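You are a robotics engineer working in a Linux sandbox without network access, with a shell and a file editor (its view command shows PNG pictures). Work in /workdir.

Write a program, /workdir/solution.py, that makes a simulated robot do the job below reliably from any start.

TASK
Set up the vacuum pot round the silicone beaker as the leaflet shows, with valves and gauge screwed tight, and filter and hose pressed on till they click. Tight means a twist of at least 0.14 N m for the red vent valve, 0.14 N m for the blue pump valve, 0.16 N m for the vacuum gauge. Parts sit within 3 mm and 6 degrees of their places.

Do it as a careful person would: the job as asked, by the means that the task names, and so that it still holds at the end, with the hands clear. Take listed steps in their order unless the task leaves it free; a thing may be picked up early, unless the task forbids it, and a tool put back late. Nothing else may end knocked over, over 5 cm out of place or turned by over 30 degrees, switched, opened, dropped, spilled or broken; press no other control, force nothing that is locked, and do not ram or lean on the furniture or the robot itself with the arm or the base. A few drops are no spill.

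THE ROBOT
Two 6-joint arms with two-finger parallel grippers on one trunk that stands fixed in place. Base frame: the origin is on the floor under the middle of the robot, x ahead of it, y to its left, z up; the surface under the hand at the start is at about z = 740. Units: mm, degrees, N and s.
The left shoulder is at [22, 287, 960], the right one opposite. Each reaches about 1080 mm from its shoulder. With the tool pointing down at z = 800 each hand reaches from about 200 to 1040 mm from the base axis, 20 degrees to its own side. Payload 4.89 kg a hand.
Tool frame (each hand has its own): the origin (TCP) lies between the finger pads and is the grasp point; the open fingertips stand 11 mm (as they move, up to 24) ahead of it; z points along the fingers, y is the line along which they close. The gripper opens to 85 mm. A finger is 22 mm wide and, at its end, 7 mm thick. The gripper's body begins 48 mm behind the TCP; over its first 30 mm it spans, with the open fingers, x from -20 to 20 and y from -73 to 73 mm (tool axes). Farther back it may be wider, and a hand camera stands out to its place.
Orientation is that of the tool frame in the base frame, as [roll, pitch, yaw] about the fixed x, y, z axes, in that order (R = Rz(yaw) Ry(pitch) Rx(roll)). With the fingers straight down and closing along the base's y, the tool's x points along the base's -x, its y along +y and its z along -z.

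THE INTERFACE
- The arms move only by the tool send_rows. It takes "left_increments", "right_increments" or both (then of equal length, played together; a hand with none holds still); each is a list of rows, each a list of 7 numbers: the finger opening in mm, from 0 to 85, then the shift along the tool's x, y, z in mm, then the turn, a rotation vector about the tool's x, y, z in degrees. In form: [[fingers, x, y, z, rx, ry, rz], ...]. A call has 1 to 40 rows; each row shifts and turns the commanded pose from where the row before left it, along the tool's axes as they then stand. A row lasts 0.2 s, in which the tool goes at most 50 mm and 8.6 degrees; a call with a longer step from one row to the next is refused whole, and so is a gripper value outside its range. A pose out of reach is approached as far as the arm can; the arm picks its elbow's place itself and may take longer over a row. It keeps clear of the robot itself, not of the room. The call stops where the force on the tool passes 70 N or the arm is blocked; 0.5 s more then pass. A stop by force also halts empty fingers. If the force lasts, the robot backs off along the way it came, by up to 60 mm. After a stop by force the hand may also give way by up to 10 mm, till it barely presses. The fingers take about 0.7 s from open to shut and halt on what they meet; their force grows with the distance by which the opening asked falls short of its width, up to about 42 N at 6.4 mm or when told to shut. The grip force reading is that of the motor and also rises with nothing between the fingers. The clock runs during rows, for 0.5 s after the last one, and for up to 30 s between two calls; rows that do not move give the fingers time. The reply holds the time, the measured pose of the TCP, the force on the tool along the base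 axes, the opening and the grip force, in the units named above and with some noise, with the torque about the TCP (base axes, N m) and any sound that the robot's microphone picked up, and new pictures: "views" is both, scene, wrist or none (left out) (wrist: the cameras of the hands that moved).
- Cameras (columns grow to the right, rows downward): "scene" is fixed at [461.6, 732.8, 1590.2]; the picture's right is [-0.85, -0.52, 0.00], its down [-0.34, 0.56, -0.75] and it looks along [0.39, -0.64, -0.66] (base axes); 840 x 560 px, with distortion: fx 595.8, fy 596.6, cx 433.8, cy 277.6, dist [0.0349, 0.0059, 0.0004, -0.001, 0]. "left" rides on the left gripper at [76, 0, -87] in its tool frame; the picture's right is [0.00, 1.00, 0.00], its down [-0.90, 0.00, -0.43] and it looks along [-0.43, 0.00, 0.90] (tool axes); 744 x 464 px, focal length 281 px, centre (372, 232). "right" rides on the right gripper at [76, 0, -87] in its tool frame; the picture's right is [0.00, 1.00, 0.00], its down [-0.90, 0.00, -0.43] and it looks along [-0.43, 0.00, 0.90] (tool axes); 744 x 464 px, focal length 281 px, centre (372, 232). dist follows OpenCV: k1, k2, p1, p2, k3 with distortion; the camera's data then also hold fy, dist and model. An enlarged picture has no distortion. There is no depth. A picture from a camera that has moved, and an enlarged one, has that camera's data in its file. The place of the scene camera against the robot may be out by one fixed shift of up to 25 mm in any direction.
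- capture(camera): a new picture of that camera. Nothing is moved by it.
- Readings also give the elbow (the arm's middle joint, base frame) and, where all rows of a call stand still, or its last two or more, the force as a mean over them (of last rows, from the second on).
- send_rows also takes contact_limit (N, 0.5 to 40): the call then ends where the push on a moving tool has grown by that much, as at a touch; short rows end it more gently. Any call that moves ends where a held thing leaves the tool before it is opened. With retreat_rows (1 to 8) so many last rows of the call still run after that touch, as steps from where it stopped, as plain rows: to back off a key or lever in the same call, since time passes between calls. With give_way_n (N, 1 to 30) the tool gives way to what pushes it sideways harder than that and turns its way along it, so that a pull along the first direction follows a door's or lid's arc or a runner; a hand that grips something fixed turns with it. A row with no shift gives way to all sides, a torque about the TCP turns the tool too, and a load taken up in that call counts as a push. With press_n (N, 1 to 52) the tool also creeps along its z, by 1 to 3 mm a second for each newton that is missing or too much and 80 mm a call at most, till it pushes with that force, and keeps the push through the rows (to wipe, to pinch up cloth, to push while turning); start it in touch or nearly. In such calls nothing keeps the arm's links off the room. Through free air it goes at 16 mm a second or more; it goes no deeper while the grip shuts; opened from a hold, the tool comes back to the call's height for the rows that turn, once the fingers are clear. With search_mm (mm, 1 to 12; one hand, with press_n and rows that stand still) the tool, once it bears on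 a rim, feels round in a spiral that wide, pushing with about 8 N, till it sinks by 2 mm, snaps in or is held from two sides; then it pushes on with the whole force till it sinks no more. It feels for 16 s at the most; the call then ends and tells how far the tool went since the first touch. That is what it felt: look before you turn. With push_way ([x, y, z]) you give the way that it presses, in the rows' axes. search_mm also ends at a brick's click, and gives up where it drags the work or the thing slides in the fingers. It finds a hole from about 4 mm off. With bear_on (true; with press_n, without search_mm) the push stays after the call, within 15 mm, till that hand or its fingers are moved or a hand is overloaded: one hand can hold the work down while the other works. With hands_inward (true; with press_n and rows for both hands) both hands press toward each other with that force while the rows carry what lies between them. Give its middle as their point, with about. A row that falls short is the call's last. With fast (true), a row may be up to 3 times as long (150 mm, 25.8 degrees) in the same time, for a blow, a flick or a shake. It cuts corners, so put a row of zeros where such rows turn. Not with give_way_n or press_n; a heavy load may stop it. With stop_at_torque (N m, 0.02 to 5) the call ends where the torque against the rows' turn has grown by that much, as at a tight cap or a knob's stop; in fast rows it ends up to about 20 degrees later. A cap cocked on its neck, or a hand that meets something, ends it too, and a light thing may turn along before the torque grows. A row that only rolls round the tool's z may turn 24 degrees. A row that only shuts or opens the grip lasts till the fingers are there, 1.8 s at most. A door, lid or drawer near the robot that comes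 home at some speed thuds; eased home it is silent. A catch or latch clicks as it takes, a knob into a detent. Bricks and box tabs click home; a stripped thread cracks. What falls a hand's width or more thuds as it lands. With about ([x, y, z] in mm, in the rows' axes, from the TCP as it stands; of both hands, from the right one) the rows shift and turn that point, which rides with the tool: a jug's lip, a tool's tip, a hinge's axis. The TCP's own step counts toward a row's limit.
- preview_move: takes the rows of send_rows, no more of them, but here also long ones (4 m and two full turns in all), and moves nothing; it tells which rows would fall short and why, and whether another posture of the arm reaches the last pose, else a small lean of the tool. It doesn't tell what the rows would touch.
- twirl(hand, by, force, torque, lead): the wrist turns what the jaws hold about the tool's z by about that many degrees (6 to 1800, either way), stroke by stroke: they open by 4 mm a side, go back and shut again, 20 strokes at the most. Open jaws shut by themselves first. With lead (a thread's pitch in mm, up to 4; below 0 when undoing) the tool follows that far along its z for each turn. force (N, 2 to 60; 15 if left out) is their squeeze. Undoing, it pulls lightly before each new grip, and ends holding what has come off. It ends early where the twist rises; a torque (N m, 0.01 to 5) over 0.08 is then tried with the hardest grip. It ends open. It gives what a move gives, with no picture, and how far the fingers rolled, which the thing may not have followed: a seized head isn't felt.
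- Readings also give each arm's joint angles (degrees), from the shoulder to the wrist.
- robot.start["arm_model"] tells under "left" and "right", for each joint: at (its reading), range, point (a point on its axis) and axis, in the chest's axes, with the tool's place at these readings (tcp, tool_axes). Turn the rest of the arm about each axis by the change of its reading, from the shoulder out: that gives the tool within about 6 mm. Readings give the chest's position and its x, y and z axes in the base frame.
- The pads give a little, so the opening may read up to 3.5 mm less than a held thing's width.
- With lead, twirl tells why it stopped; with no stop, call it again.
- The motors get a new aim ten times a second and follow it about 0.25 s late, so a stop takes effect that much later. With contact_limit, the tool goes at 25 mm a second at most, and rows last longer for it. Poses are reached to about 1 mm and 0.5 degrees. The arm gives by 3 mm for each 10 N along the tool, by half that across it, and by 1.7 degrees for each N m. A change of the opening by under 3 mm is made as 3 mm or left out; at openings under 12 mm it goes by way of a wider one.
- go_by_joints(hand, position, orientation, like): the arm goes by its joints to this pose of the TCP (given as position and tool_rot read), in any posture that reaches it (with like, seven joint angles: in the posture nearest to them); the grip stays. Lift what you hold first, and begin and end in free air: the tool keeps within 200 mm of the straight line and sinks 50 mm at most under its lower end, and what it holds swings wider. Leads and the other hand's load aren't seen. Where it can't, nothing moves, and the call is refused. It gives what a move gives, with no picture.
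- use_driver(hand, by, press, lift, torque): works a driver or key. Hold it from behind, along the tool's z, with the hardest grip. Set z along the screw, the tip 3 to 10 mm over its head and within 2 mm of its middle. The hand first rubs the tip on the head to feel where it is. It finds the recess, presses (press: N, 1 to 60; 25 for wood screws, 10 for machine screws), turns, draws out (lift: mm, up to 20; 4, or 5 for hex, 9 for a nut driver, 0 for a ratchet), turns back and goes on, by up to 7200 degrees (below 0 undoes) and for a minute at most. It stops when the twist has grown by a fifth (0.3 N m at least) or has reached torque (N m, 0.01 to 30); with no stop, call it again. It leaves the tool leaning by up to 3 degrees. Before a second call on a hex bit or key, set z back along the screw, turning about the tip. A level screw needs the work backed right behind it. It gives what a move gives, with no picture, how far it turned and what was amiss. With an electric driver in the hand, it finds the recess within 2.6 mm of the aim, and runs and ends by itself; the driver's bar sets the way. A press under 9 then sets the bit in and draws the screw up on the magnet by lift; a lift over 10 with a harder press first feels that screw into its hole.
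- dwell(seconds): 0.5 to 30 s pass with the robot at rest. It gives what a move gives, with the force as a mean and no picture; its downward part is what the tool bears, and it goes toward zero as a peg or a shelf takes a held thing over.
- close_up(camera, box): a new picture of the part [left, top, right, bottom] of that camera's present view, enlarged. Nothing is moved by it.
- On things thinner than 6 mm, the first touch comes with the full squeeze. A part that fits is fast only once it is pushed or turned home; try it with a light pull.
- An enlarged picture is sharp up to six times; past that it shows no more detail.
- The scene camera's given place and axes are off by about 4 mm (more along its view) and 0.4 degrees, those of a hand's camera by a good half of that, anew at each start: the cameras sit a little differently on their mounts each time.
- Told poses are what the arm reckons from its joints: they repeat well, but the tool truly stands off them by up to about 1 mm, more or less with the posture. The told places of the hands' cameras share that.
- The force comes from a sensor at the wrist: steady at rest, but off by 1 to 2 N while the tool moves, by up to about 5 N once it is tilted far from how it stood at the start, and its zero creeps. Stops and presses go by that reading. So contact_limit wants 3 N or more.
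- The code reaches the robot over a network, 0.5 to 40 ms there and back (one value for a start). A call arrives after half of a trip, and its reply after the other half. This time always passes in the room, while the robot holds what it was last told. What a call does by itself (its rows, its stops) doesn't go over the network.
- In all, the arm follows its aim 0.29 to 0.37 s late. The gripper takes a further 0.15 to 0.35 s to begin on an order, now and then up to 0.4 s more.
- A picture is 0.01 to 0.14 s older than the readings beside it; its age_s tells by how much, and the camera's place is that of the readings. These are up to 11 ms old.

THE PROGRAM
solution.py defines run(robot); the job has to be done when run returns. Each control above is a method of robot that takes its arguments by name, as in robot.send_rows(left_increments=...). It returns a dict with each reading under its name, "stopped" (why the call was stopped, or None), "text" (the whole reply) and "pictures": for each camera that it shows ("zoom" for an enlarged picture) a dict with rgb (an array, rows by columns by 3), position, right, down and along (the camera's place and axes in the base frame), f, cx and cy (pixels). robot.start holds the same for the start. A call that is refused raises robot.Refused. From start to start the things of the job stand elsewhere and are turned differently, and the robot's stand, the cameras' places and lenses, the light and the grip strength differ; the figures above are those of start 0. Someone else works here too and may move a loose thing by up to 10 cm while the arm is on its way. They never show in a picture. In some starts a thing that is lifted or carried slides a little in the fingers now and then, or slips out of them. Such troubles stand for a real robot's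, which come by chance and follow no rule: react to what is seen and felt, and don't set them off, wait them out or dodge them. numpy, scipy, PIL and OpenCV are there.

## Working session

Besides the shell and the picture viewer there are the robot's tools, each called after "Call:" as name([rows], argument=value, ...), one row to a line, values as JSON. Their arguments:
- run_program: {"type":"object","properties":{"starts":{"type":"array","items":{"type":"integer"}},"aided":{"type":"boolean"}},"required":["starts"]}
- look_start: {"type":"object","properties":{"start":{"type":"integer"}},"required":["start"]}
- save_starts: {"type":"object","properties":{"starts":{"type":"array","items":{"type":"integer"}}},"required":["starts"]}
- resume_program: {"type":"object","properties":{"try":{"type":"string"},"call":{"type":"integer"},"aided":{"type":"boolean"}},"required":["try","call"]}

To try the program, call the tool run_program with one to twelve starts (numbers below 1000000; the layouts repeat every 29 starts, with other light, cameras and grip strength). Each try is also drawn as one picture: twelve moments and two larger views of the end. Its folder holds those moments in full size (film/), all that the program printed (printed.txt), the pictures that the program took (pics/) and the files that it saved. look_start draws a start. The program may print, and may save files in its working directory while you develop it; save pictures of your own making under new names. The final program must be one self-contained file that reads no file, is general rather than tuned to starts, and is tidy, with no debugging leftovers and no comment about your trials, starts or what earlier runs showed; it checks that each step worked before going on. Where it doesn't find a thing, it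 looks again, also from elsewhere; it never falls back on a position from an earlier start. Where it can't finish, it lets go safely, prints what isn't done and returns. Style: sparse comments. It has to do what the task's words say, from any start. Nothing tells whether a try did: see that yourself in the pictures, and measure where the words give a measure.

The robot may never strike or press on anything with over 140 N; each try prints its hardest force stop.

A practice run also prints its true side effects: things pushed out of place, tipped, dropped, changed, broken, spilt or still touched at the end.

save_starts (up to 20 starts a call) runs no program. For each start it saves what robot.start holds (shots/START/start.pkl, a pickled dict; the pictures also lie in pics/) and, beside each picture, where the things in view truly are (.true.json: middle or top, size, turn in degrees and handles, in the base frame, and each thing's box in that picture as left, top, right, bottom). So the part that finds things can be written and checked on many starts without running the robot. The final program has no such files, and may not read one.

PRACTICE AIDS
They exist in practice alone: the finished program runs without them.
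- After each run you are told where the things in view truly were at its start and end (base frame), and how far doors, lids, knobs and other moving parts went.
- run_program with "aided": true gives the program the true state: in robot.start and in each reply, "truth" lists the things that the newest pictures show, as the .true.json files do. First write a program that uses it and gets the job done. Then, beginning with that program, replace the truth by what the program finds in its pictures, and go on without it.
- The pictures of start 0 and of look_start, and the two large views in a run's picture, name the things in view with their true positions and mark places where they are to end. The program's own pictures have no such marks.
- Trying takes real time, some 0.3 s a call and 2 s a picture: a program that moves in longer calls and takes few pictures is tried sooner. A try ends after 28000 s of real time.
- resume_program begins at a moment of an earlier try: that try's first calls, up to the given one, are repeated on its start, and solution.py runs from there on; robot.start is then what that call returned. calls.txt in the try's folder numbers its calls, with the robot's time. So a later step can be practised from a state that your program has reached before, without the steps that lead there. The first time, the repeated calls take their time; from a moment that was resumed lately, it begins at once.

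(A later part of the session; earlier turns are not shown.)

Call:
run_program(starts=[1032,1033,1034,1035,1036,1037,1038,1039,1040,1041,1042,1043], aided=false)

```text
start 1032: the program ran to its end; ended at 944 s after 461 calls; force stops 0; side effects: none; picture: runs/058_start1032/film.png
truly, at the start (base frame, mm): vacuum pot middle [736.0, 67.0, 929.0], turned -95.0 degrees; silicone beaker middle [598.0, -140.0, 918.0], turned -132.0 degrees; rubber gasket middle [889.0, 336.0, 887.0], turned -90.0 degrees; acrylic lid middle [648.0, 367.0, 899.0], turned -154.0 degrees; red vent valve middle [797.0, -236.0, 891.0], turned -59.0 degrees; blue pump valve middle [599.0, 120.0, 891.0], turned -143.0 degrees; vacuum gauge middle [881.0, -204.0, 897.0], turned -104.0 degrees; air filter middle [680.0, -121.0, 887.0], turned -45.0 degrees; blue hose coupler middle [873.0, -79.0, 888.0], turned 9.0 degrees; gauge block middle [805.0, -120.0, 885.0], turned -89.0 degrees; long mould wall middle [756.0, -380.0, 777.0], turned 0.0 degrees; notched mould wall middle [756.0, -430.0, 777.0], turned 0.0 degrees; bark pattern middle [616.0, -490.0, 749.0], turned -84.0 degrees; long mould wall middle [756.0, -480.0, 777.0], turned 0.0 degrees
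truly, at the end (base frame, mm): vacuum pot middle [736.0, 67.0, 929.0], turned -95.0 degrees; silicone beaker middle [737.0, 67.0, 926.0], turned -133.0 degrees; rubber gasket middle [735.0, 67.0, 982.0], turned -90.0 degrees; acrylic lid middle [735.0, 65.0, 1005.0], turned -94.0 degrees; red vent valve middle [740.0, 125.0, 1029.0], turned -98.0 degrees; blue pump valve middle [730.0, 5.0, 1029.0], turned 175.0 degrees; vacuum gauge middle [735.0, 65.0, 1038.0], turned -91.0 degrees; air filter middle [740.0, 125.0, 1059.0], turned 179.0 degrees; blue hose coupler middle [736.0, 5.0, 1059.0], turned -91.0 degrees; gauge block middle [805.0, -120.0, 885.0], turned -89.0 degrees; long mould wall middle [756.0, -380.0, 777.0], turned 0.0 degrees; notched mould wall middle [756.0, -430.0, 777.0], turned 0.0 degrees; bark pattern middle [616.0, -490.0, 749.0], turned -84.0 degrees; long mould wall middle [756.0, -480.0, 777.0], turned 0.0 degrees
blue valve: the blue valve now lies where it is easier to take
blue valve: the blue valve has moved

start 1033: the program ran to its end; ended at 997 s after 494 calls; force stops 0; side effects: none; picture: runs/058_start1033/film.png
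truly, at the start (base frame, mm): vacuum pot middle [737.0, 23.0, 929.0], turned -97.0 degrees; silicone beaker middle [804.0, -270.0, 918.0], turned -75.0 degrees; rubber gasket middle [890.0, 270.0, 887.0], turned -90.0 degrees; acrylic lid middle [645.0, 313.0, 899.0], turned 36.0 degrees; red vent valve middle [605.0, 92.0, 891.0], turned -88.0 degrees; blue pump valve middle [574.0, -265.0, 891.0], turned 176.0 degrees; vacuum gauge middle [711.0, -165.0, 897.0], turned -87.0 degrees; air filter middle [653.0, -219.0, 887.0], turned 115.0 degrees; blue hose coupler middle [582.0, -86.0, 888.0], turned -20.0 degrees
truly, at the end (base frame, mm): vacuum pot middle [737.0, 23.0, 929.0], turned -97.0 degrees; silicone beaker middle [736.0, 24.0, 926.0], turned -76.0 degrees; rubber gasket middle [737.0, 23.0, 982.0], turned -90.0 degrees; acrylic lid middle [737.0, 24.0, 1005.0], turned -96.0 degrees; red vent valve middle [744.0, 83.0, 1029.0], turned -174.0 degrees; blue pump valve middle [730.0, -36.0, 1029.0], turned 62.0 degrees; vacuum gauge middle [737.0, 24.0, 1038.0], turned -76.0 degrees; air filter middle [744.0, 83.0, 1059.0], turned 166.0 degrees; blue hose coupler middle [735.0, -35.0, 1059.0], turned -83.0 degrees
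blue valve: the blue valve has moved
coupler: no clear way for the right arm
coupler: the right arm stopped: stopped in row 1 (right hand): the held thing left the tool; the commanded pose is now the measured one
coupler: something is in the fingers' way

start 1034: the program ran to its end; ended at 954 s after 478 calls; force stops 0; side effects: none; picture: runs/058_start1034/film.png
truly, at the start (base frame, mm): vacuum pot middle [705.0, 84.0, 929.0], turned -93.0 degrees; silicone beaker middle [649.0, -98.0, 918.0], turned -41.0 degrees; rubber gasket middle [890.0, 320.0, 887.0], turned -90.0 degrees; acrylic lid middle [652.0, 404.0, 899.0], turned -35.0 degrees; red vent valve middle [795.0, -210.0, 891.0], turned 105.0 degrees; blue pump valve middle [739.0, -130.0, 891.0], turned 97.0 degrees; vacuum gauge middle [595.0, -200.0, 897.0], turned 124.0 degrees; air filter middle [666.0, -193.0, 887.0], turned 7.0 degrees; blue hose coupler middle [909.0, -174.0, 886.0], turned -61.0 degrees
truly, at the end (base frame, mm): vacuum pot middle [705.0, 84.0, 929.0], turned -93.0 degrees; silicone beaker middle [706.0, 84.0, 926.0], turned -40.0 degrees; rubber gasket middle [705.0, 84.0, 982.0], turned -90.0 degrees; acrylic lid middle [705.0, 84.0, 1005.0], turned -93.0 degrees; red vent valve middle [708.0, 144.0, 1029.0], turned -173.0 degrees; blue pump valve middle [702.0, 24.0, 1029.0], turned -171.0 degrees; vacuum gauge middle [705.0, 84.0, 1038.0], turned 135.0 degrees; air filter middle [708.0, 144.0, 1059.0], turned 166.0 degrees; blue hose coupler middle [707.0, 23.0, 1059.0], turned -97.0 degrees
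coupler: the coupler has moved

start 1035: the program ran to its end; ended at 1027 s after 491 calls; force stops 0; side effects: none; picture: runs/058_start1035/film.png
truly, at the start (base frame, mm): vacuum pot middle [783.0, 33.0, 929.0], turned -87.0 degrees; silicone beaker middle [630.0, 100.0, 918.0], turned 32.0 degrees; rubber gasket middle [936.0, 279.0, 887.0], turned -92.0 degrees; acrylic lid middle [683.0, 295.0, 899.0], turned 171.0 degrees; red vent valve middle [777.0, -177.0, 891.0], turned -137.0 degrees; blue pump valve middle [688.0, -210.0, 891.0], turned 73.0 degrees; vacuum gauge middle [862.0, -222.0, 897.0], turned 98.0 degrees; air filter middle [931.0, -215.0, 887.0], turned 3.0 degrees; blue hose coupler middle [714.0, -143.0, 887.0], turned 135.0 degrees
truly, at the end (base frame, mm): vacuum pot middle [783.0, 33.0, 929.0], turned -87.0 degrees; silicone beaker middle [783.0, 33.0, 926.0], turned 32.0 degrees; rubber gasket middle [783.0, 33.0, 982.0], turned -93.0 degrees; acrylic lid middle [781.0, 33.0, 1005.0], turned -85.0 degrees; red vent valve middle [776.0, 93.0, 1029.0], turned -108.0 degrees; blue pump valve middle [787.0, -26.0, 1029.0], turned -171.0 degrees; vacuum gauge middle [781.0, 33.0, 1038.0], turned 108.0 degrees; air filter middle [776.0, 93.0, 1059.0], turned -33.0 degrees; blue hose coupler middle [792.0, -26.0, 1059.0], turned -82.0 degrees
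filter: the grip on the filter has the wrong width
filter: the filter now lies where it is easier to take

start 1036: the program ran to its end; ended at 980 s after 477 calls; force stops 0; side effects: none; picture: runs/058_start1036/film.png
truly, at the start (base frame, mm): vacuum pot middle [775.0, 30.0, 929.0], turned -90.0 degrees; silicone beaker middle [634.0, -17.0, 918.0], turned -86.0 degrees; rubber gasket middle [927.0, 286.0, 887.0], turned -90.0 degrees; acrylic lid middle [718.0, 272.0, 899.0], turned -176.0 degrees; red vent valve middle [791.0, -218.0, 891.0], turned -83.0 degrees; blue pump valve middle [634.0, 58.0, 891.0], turned 27.0 degrees; vacuum gauge middle [640.0, -92.0, 897.0], turned 174.0 degrees; air filter middle [718.0, -202.0, 887.0], turned -4.0 degrees; blue hose coupler middle [935.0, -69.0, 887.0], turned -102.0 degrees
truly, at the end (base frame, mm): vacuum pot middle [775.0, 30.0, 929.0], turned -90.0 degrees; silicone beaker middle [776.0, 31.0, 926.0], turned -87.0 degrees; rubber gasket middle [776.0, 28.0, 982.0], turned -89.0 degrees; acrylic lid middle [775.0, 30.0, 1005.0], turned -90.0 degrees; red vent valve middle [775.0, 90.0, 1029.0], turned 174.0 degrees; blue pump valve middle [775.0, -30.0, 1029.0], turned -69.0 degrees; vacuum gauge middle [775.0, 30.0, 1038.0], turned -175.0 degrees; air filter middle [775.0, 90.0, 1059.0], turned -179.0 degrees; blue hose coupler middle [781.0, -30.0, 1059.0], turned -89.0 degrees

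start 1037: the program ran to its end; ended at 1031 s after 521 calls; force stops 0; side effects: none; picture: runs/058_start1037/film.png
truly, at the start (base frame, mm): vacuum pot middle [715.0, 24.0, 929.0], turned -90.0 degrees; silicone beaker middle [790.0, -291.0, 918.0], turned -19.0 degrees; rubber gasket middle [890.0, 270.0, 887.0], turned -90.0 degrees; acrylic lid middle [667.0, 413.0, 899.0], turned -9.0 degrees; red vent valve middle [576.0, -51.0, 891.0], turned 177.0 degrees; blue pump valve middle [669.0, -172.0, 891.0], turned -35.0 degrees; vacuum gauge middle [743.0, -172.0, 897.0], turned -108.0 degrees; air filter middle [839.0, -54.0, 887.0], turned -128.0 degrees; blue hose coupler middle [598.0, -186.0, 887.0], turned 19.0 degrees; gauge block middle [785.0, -157.0, 885.0], turned -85.0 degrees; blue vacuum hose middle [830.0, -72.0, 889.0]
truly, at the end (base frame, mm): vacuum pot middle [715.0, 24.0, 929.0], turned -90.0 degrees; silicone beaker middle [715.0, 23.0, 926.0], turned -18.0 degrees; rubber gasket middle [716.0, 24.0, 982.0], turned -90.0 degrees; acrylic lid middle [715.0, 25.0, 1005.0], turned -90.0 degrees; red vent valve middle [715.0, 85.0, 1029.0], turned 176.0 degrees; blue pump valve middle [716.0, -35.0, 1029.0], turned -120.0 degrees; vacuum gauge middle [715.0, 25.0, 1038.0], turned -67.0 degrees; air filter middle [715.0, 85.0, 1059.0], turned -168.0 degrees; blue hose coupler middle [721.0, -35.0, 1059.0], turned -90.0 degrees; gauge block middle [796.0, -173.0, 885.0], turned -79.0 degrees
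beaker: the beaker has moved
red valve: the red valve now lies where it is easier to take
coupler: the coupler has moved
coupler: the right arm stopped: stopped in row 12 (right hand): the held thing left the tool; the commanded pose is now the measured one
coupler: something is in the fingers' way

start 1038: the program ran to its end; ended at 861 s after 441 calls; force stops 0; side effects: none; picture: runs/058_start1038/film.png
truly, at the start (base frame, mm): vacuum pot middle [759.0, 57.0, 929.0], turned -89.0 degrees; silicone beaker middle [613.0, 114.0, 918.0], turned 36.0 degrees; rubber gasket middle [890.0, 320.0, 887.0], turned -90.0 degrees; acrylic lid middle [661.0, 366.0, 899.0], turned -116.0 degrees; red vent valve middle [598.0, 14.0, 891.0], turned -32.0 degrees; blue pump valve middle [626.0, -66.0, 891.0], turned 119.0 degrees; vacuum gauge middle [978.0, -142.0, 897.0], turned 64.0 degrees; air filter middle [588.0, -200.0, 887.0], turned -90.0 degrees; blue hose coupler middle [674.0, -186.0, 889.0], turned 137.0 degrees
truly, at the end (base frame, mm): vacuum pot middle [759.0, 57.0, 929.0], turned -90.0 degrees; silicone beaker middle [760.0, 57.0, 926.0], turned 36.0 degrees; rubber gasket middle [760.0, 57.0, 982.0], turned -88.0 degrees; acrylic lid middle [760.0, 58.0, 1005.0], turned -89.0 degrees; red vent valve middle [759.0, 118.0, 1029.0], turned 67.0 degrees; blue pump valve middle [761.0, -2.0, 1029.0], turned -171.0 degrees; vacuum gauge middle [760.0, 58.0, 1038.0], turned 74.0 degrees; air filter middle [759.0, 118.0, 1059.0], turned 167.0 degrees; blue hose coupler middle [766.0, -2.0, 1059.0], turned -91.0 degrees

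start 1039: the program ran to its end; ended at 953 s after 467 calls; force stops 0; side effects: none; picture: runs/058_start1039/film.png
truly, at the start (base frame, mm): vacuum pot middle [697.0, 100.0, 929.0], turned -1.0 degrees; silicone beaker middle [673.0, -131.0, 918.0], turned -26.0 degrees; rubber gasket middle [882.0, 317.0, 887.0], turned -87.0 degrees; acrylic lid middle [659.0, 350.0, 899.0], turned -92.0 degrees; red vent valve middle [832.0, -202.0, 891.0], turned 1.0 degrees; blue pump valve middle [954.0, -78.0, 891.0], turned -144.0 degrees; vacuum gauge middle [885.0, -174.0, 897.0], turned -88.0 degrees; air filter middle [742.0, -32.0, 887.0], turned -120.0 degrees; blue hose coupler middle [762.0, -201.0, 887.0], turned -53.0 degrees; gauge block middle [805.0, -120.0, 885.0], turned -90.0 degrees
truly, at the end (base frame, mm): vacuum pot middle [697.0, 100.0, 929.0], turned -1.0 degrees; silicone beaker middle [698.0, 101.0, 926.0], turned -26.0 degrees; rubber gasket middle [697.0, 100.0, 982.0], turned -88.0 degrees; acrylic lid middle [695.0, 100.0, 1005.0], turned -1.0 degrees; red vent valve middle [635.0, 101.0, 1029.0], turned 114.0 degrees; blue pump valve middle [755.0, 99.0, 1029.0], turned -164.0 degrees; vacuum gauge middle [695.0, 100.0, 1038.0], turned -82.0 degrees; air filter middle [635.0, 101.0, 1059.0], turned 179.0 degrees; blue hose coupler middle [761.0, 98.0, 1059.0], turned -99.0 degrees; gauge block middle [802.0, -104.0, 885.0], turned -90.0 degrees; blue vacuum hose middle [949.0, 113.0, 1013.0]
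blue valve: the blue valve now lies where it is easier to take
coupler: the coupler has moved

start 1040: the program ran to its end; ended at 1177 s after 589 calls; force stops 0; side effects: none; picture: runs/058_start1040/film.png
truly, at the start (base frame, mm): vacuum pot middle [794.0, 27.0, 929.0], turned -86.0 degrees; silicone beaker middle [665.0, -166.0, 918.0], turned -100.0 degrees; rubber gasket middle [940.0, 270.0, 887.0], turned -90.0 degrees; acrylic lid middle [708.0, 340.0, 899.0], turned -100.0 degrees; red vent valve middle [954.0, -227.0, 891.0], turned -63.0 degrees; blue pump valve middle [646.0, 67.0, 891.0], turned 97.0 degrees; vacuum gauge middle [654.0, -75.0, 897.0], turned 84.0 degrees; air filter middle [839.0, -262.0, 887.0], turned -31.0 degrees; blue hose coupler middle [642.0, -246.0, 887.0], turned 165.0 degrees
truly, at the end (base frame, mm): vacuum pot middle [794.0, 27.0, 929.0], turned -86.0 degrees; silicone beaker middle [793.0, 26.0, 926.0], turned -100.0 degrees; rubber gasket middle [794.0, 28.0, 982.0], turned -90.0 degrees; acrylic lid middle [794.0, 28.0, 1005.0], turned -85.0 degrees; red vent valve middle [788.0, 88.0, 1029.0], turned -76.0 degrees; blue pump valve middle [799.0, -31.0, 1029.0], turned -74.0 degrees; vacuum gauge middle [794.0, 28.0, 1038.0], turned 94.0 degrees; air filter middle [788.0, 88.0, 1059.0], turned 162.0 degrees; blue hose coupler middle [805.0, -31.0, 1059.0], turned -86.0 degrees
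blue valve: no clear way for the left arm
blue valve: the blue valve now lies where it is easier to take

start 1041: the program ran to its end; ended at 872 s after 444 calls; force stops 0; side effects: none; picture: runs/058_start1041/film.png
truly, at the start (base frame, mm): vacuum pot middle [780.0, 27.0, 929.0], turned -91.0 degrees; silicone beaker middle [636.0, -40.0, 918.0], turned 163.0 degrees; rubber gasket middle [936.0, 299.0, 887.0], turned -92.0 degrees; acrylic lid middle [702.0, 309.0, 899.0], turned -86.0 degrees; red vent valve middle [609.0, -280.0, 891.0], turned 40.0 degrees; blue pump valve middle [743.0, -144.0, 891.0], turned 38.0 degrees; vacuum gauge middle [769.0, -229.0, 897.0], turned -166.0 degrees; air filter middle [625.0, -142.0, 887.0], turned 105.0 degrees; blue hose coupler middle [961.0, -48.0, 887.0], turned -46.0 degrees
truly, at the end (base frame, mm): vacuum pot middle [780.0, 27.0, 929.0], turned -91.0 degrees; silicone beaker middle [781.0, 27.0, 926.0], turned 163.0 degrees; rubber gasket middle [780.0, 26.0, 982.0], turned -93.0 degrees; acrylic lid middle [779.0, 28.0, 1005.0], turned -91.0 degrees; red vent valve middle [781.0, 88.0, 1029.0], turned -71.0 degrees; blue pump valve middle [778.0, -32.0, 1029.0], turned -69.0 degrees; vacuum gauge middle [779.0, 28.0, 1038.0], turned -173.0 degrees; air filter middle [781.0, 88.0, 1059.0], turned 165.0 degrees; blue hose coupler middle [783.0, -32.0, 1059.0], turned -90.0 degrees

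start 1042: the program ran to its end; ended at 1040 s after 508 calls; force stops 0; side effects: none; picture: runs/058_start1042/film.png
truly, at the start (base frame, mm): vacuum pot middle [725.0, 130.0, 929.0], turned -90.0 degrees; silicone beaker middle [566.0, 258.0, 918.0], turned -65.0 degrees; rubber gasket middle [877.0, 374.0, 887.0], turned -87.0 degrees; acrylic lid middle [624.0, 434.0, 899.0], turned 120.0 degrees; red vent valve middle [594.0, 69.0, 891.0], turned -127.0 degrees; blue pump valve middle [645.0, -173.0, 891.0], turned 169.0 degrees; vacuum gauge middle [738.0, -28.0, 897.0], turned -1.0 degrees; air filter middle [621.0, -77.0, 887.0], turned 38.0 degrees; blue hose coupler middle [736.0, -102.0, 887.0], turned 70.0 degrees
truly, at the end (base frame, mm): vacuum pot middle [725.0, 130.0, 929.0], turned -90.0 degrees; silicone beaker middle [725.0, 130.0, 926.0], turned -65.0 degrees; rubber gasket middle [726.0, 129.0, 982.0], turned -88.0 degrees; acrylic lid middle [725.0, 129.0, 1005.0], turned -91.0 degrees; red vent valve middle [725.0, 189.0, 1029.0], turned 79.0 degrees; blue pump valve middle [724.0, 69.0, 1029.0], turned -175.0 degrees; vacuum gauge middle [725.0, 129.0, 1038.0], turned 8.0 degrees; air filter middle [725.0, 189.0, 1059.0], turned 140.0 degrees; blue hose coupler middle [729.0, 70.0, 1059.0], turned -87.0 degrees; blue vacuum hose middle [836.0, 113.0, 1004.0]
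gasket: the gasket has moved
red valve: something is in the fingers' way
red valve: the red valve now lies where it is easier to take

start 1043: the program ran to its end; ended at 1164 s after 545 calls; force stops 0; side effects: none; picture: runs/058_start1043/film.png
truly, at the start (base frame, mm): vacuum pot middle [726.0, 23.0, 929.0], turned -92.0 degrees; silicone beaker middle [657.0, -166.0, 918.0], turned -91.0 degrees; rubber gasket middle [872.0, 329.0, 887.0], turned -91.0 degrees; acrylic lid middle [658.0, 314.0, 899.0], turned 178.0 degrees; red vent valve middle [583.0, -136.0, 891.0], turned -142.0 degrees; blue pump valve middle [590.0, 4.0, 891.0], turned 138.0 degrees; vacuum gauge middle [681.0, -255.0, 897.0], turned -154.0 degrees; air filter middle [788.0, -266.0, 887.0], turned -13.0 degrees; blue hose coupler middle [858.0, -259.0, 887.0], turned -164.0 degrees
truly, at the end (base frame, mm): vacuum pot middle [726.0, 23.0, 929.0], turned -92.0 degrees; silicone beaker middle [725.0, 24.0, 926.0], turned -91.0 degrees; rubber gasket middle [726.0, 22.0, 982.0], turned -91.0 degrees; acrylic lid middle [726.0, 24.0, 1005.0], turned -92.0 degrees; red vent valve middle [728.0, 84.0, 1029.0], turned 81.0 degrees; blue pump valve middle [724.0, -36.0, 1029.0], turned -65.0 degrees; vacuum gauge middle [726.0, 24.0, 1038.0], turned -144.0 degrees; air filter middle [728.0, 84.0, 1059.0], turned 168.0 degrees; blue hose coupler middle [730.0, -37.0, 1059.0], turned -93.0 degrees
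lid: the left arm stopped: stopped in row 6 (left hand): the held thing left the tool; the commanded pose is now the measured one
lid: the lid now lies where it is easier to take
blue valve: the blue valve now lies where it is easier to take
```

```bash
cd /workdir; ls runs/058_start1032; head -5 runs/058_start1032/calls.txt | cut -c1-400; for d in runs/058_*; do echo "== $d: snaps $(grep -ci 'snap\|click' $d/calls.txt) pops $(grep -ci 'pop' $d/calls.txt) cracks $(grep -ci 'crack' $d/calls.txt) thuds $(grep -ci 'thud' $d/calls.txt)"; done; grep -i "snap" runs/058_start1032/calls.txt | cut -c1-500; sed -n '/    def screw/,/    def lid_off/p' solution.py | head -70
```

```text
calls.txt
film
film.png
pics
printed.txt
solution.py
1 3.6 s send_rows
2 4.7 s send_rows
3 8.3 s send_rows
4 9.4 s send_rows
5 9.4 s close_up
== runs/058_start1032: snaps 0 pops 0 cracks 0 thuds 0
== runs/058_start1033: snaps 0 pops 0 cracks 0 thuds 0
== runs/058_start1034: snaps 0 pops 0 cracks 0 thuds 0
== runs/058_start1035: snaps 0 pops 0 cracks 0 thuds 0
== runs/058_start1036: snaps 0 pops 0 cracks 0 thuds 0
== runs/058_start1037: snaps 0 pops 0 cracks 0 thuds 0
== runs/058_start1038: snaps 0 pops 0 cracks 0 thuds 0
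== runs/058_start1039: snaps 0 pops 0 cracks 0 thuds 0
== runs/058_start1040: snaps 0 pops 0 cracks 0 thuds 0
== runs/058_start1041: snaps 0 pops 0 cracks 0 thuds 0
== runs/058_start1042: snaps 0 pops 0 cracks 0 thuds 0
== runs/058_start1043: snaps 0 pops 0 cracks 0 thuds 0
    def screw(self, name):
        """Turns the part down, stroke by stroke, till the wrist feels the twist asked for."""
        scene, hold = self.scene, STANDING_HOLDS[name]
        arm, tools = self.planner.stroke(name, hold.from_above, hold.opening, [31, 25, 19, 13, 7])
        arm.opening, views = hold.opening, []
        for tool in tools[[min(22, len(tools) - 1), 0]]:
            self.go(arm, backed(shifted(tool, scene.poses[name][:3, 3]), SHORT_STANDOFF))
            views.append(self.cameras[arm].look(points_round(name, scene.poses[name], 35)))
        self.inspect(name, views)
        foot, span = scene.poses[name][:3, 3], SWING * (len(tools) - 1)
        tools = shifted(tools, foot)
        self.reach(arm, tools[0])
        for turned in range(0, 2000, span):
            arm.rest()
            zero = arm.reading("wrist_torque")[2]
            if abs(arm.grip(0) - hold.width) > 3:
                self.let_go(arm, hold.opening, SHORT_STANDOFF)
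                scene.built.remove(name)
                scene.forget(name)
                raise Trouble(f"the grip on the {name} has the wrong width")
            angles = np.array([a for a in range(0, span + 1, 2) if a % SWING == 0 or turned + a > FREE_TURN])
            if self.tighten(arm, name, foot, angles, zero):
                scene.poses[name] = upright(np.r_[foot[:2], scene.seat(name)[2]])
                return self.let_go(arm, hold.opening, SHORT_STANDOFF)
            arm.grip(hold.opening)
            reached = np.linalg.norm((tools - arm.aim)[:, :3, :3], axis=(1, 2)).argmin()
            rolls = angle_between(tools[0, :3, 2], -Z) < 1
            arm.play(np.concatenate([between(arm.aim, tools[reached], 5, SWING), tools[reached::-2 if rolls else -1], tools[:1]]))
        self.let_go(arm, hold.opening, SHORT_STANDOFF)
        raise Trouble(f"the {name} doesn't get tight")

    def tighten(self, arm, name, foot, angles, zero):
        """One stroke, bearing down so that the lid stays put; tells whether the twist has reached its aim."""
        stroke = upright(foot - np.outer(1.2 + PITCH * angles / 360, Z), -angles) @ shifted(arm.aim, -foot)
        ran = arm.play(stroke, stop_at_torque=0.08)
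        if not ran:
            arm.line(shifted(arm.aim, -2 * Z))
        for count in range(12):
            arm.rest()
            twist = arm.reading("wrist_torque")[2] - zero
            if twist >= TWISTS[name]:
                return True
            step = about(foot, -np.clip(40 * (TWISTS[name] - twist), 2, 4) * Z) @ arm.aim
            if twist < 0.08 and (ran or count > 3) or not arm.follows(np.array([arm.aim, step])) or not arm.play(step[None]):
                break
        return False

    def lid_error(self):
        """The lid's shift from the pot's middle and its turn from the line of the handles, as seen from over each of them."""
        scene, errors, weights = self.scene, [], []
        for side in (150, -150):
            eye = apply(scene.poses["pot"], side * X + 380 * Z)
            for arm in sorted(self.arms, key=lambda arm: length(arm.base - eye)):
                arm.opening = 85.0
                if self.look_down(arm, eye, arm.parking):
                    views = [self.cameras[arm].look(points_round("pot", shifted(scene.poses["pot"], 30 * Z), 10))]
                    if self.see_support("beaker", views) and scene.sure_of("pot") and self.see_support("filter", views):
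                        pot, lid = scene.poses["pot"], scene.poses["lid"]
                        errors.append([*(lid - pot)[:2, 3], wrap(2 * (azimuth(lid[:3, 0]) - azimuth(pot[:3, 0]))) / 2])
                        weights.append(scene.scores["pot"] - LIKELY)
                    break
        return np.average(errors, 0, weights) if errors else np.zeros(3)

    def centre_lid(self):
        """Screwing shifts the lid within its play; eases it back, with the gauge for a knob."""
        scene, hold = self.scene, STANDING_HOLDS["gauge"]
        for _ in range(2):
            *shift, yaw = self.lid_error()
            if length(shift) < 1.9 and abs(yaw) < 3.5:
                return
```

View /workdir/runs/058_start1033/film.png

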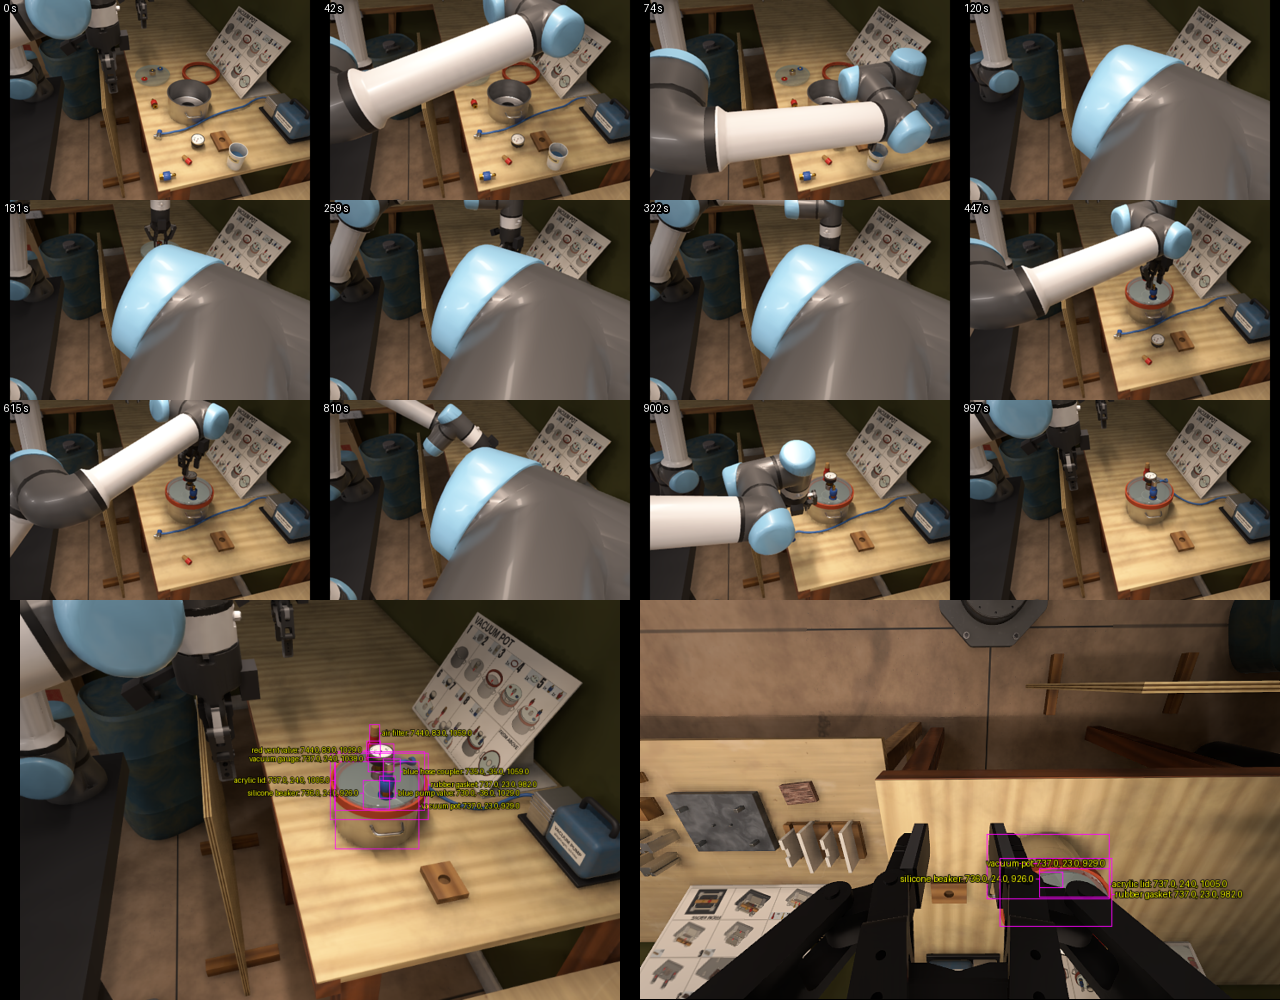

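```bash
cd /workdir && cp solution.py /tmp/solution_058.py && cp -r src /tmp/src_058 && sed -n 2456,2523p solution.py; grep -n "^TWISTS\|^PUSH_F" solution.py; sed -n 2362,2373p solution.py
```

```text
    # -------- the steps

    def recover(self):
        """Empties the hand after a mishap."""
        held, scene = self.held, self.scene
        if held and self.holding():
            held.arm.rest()
        if held and not self.holding():
            scene.doubt = scene.last_places[held.name] = held.pose[:2, 3]
            held.arm.load, self.held = NO_SPHERES, None
        elif held:
            arm = held.arm
            arm.line(shifted(arm.aim, np.clip(scene.table + 200 - held.pose[2, 3], 0, 35) * Z), 6)
            self.park(self.planner.other(arm))
            goals = self.planner.ways_back(arm, held.name, held.pose, held.origin, held.hold.opening)
            goal = next((T for T in goals if self.route(arm, held.tool_for(shifted(T, LIFT * Z))) is not None), None)
            self.set_down_here() if goal is None else self.put_down(goal)
        if scene.stack_lost:
            self.seek_stack()
            scene.stack_lost = False

    def mount(self, name):
        failures = 0
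        while name not in self.done:
            try:
                self.recover()
                if name not in self.scene.built:
                    self.put_on(name)
                if name in TWISTS:
                    self.screw(name)
                elif name in PUSH_FITS and not self.clicked[name]:
                    self.press(name)
                self.done.append(name)
            except Trouble as trouble:
                print(f"{name}: {trouble}")
                failures += trouble.weight
                if failures > 24:
                    raise

    def finish(self):
        """Lets go of anything held and takes the hands away."""
        try:
            self.recover()
        except Trouble:
            if self.held:
                self.set_down_here()
        for arm in self.arms:
            try:
                self.park(arm)
            except Trouble:
                arm.line(backed(arm.aim, STANDOFF), 10, contact_limit=10)
        for arm in self.arms:
            with suppress(Trouble):
                self.run_path(arm, self.route(arm, arm.home))


def run(robot):
    job = Job(robot)
    try:
        job.survey()
        for name in SEATS:
            job.mount(name)
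            if name == "gauge":
                with suppress(Trouble):
                    job.centre_lid()
    except (Trouble, robot.Refused) as trouble:
        print(f"Stopped, as {trouble}. Not done: {', '.join(name for name in SEATS if name not in job.done)}.")
    job.finish()
255:PUSH_FITS = ("filter", "coupler")
1703:TWISTS = {"red valve": 0.22, "blue valve": 0.22, "gauge": 0.24}
        arm.play(np.concatenate([between(arm.aim, above, 8, 3), between(above, backed(tool, SHORT_STANDOFF), 8, 3)]))
        self.clicked[name] = arm.clicked
        if met_nothing and not arm.clicked:
            self.scene.built.remove(name)
            self.scene.forget(name)
            raise Trouble(f"the {name} has come off")
        if not arm.clicked:
            arm.opening = 85.0
            self.look_over(arm, name)
            raise Trouble(f"the {name} hasn't clicked")

    def screw(self, name):
```

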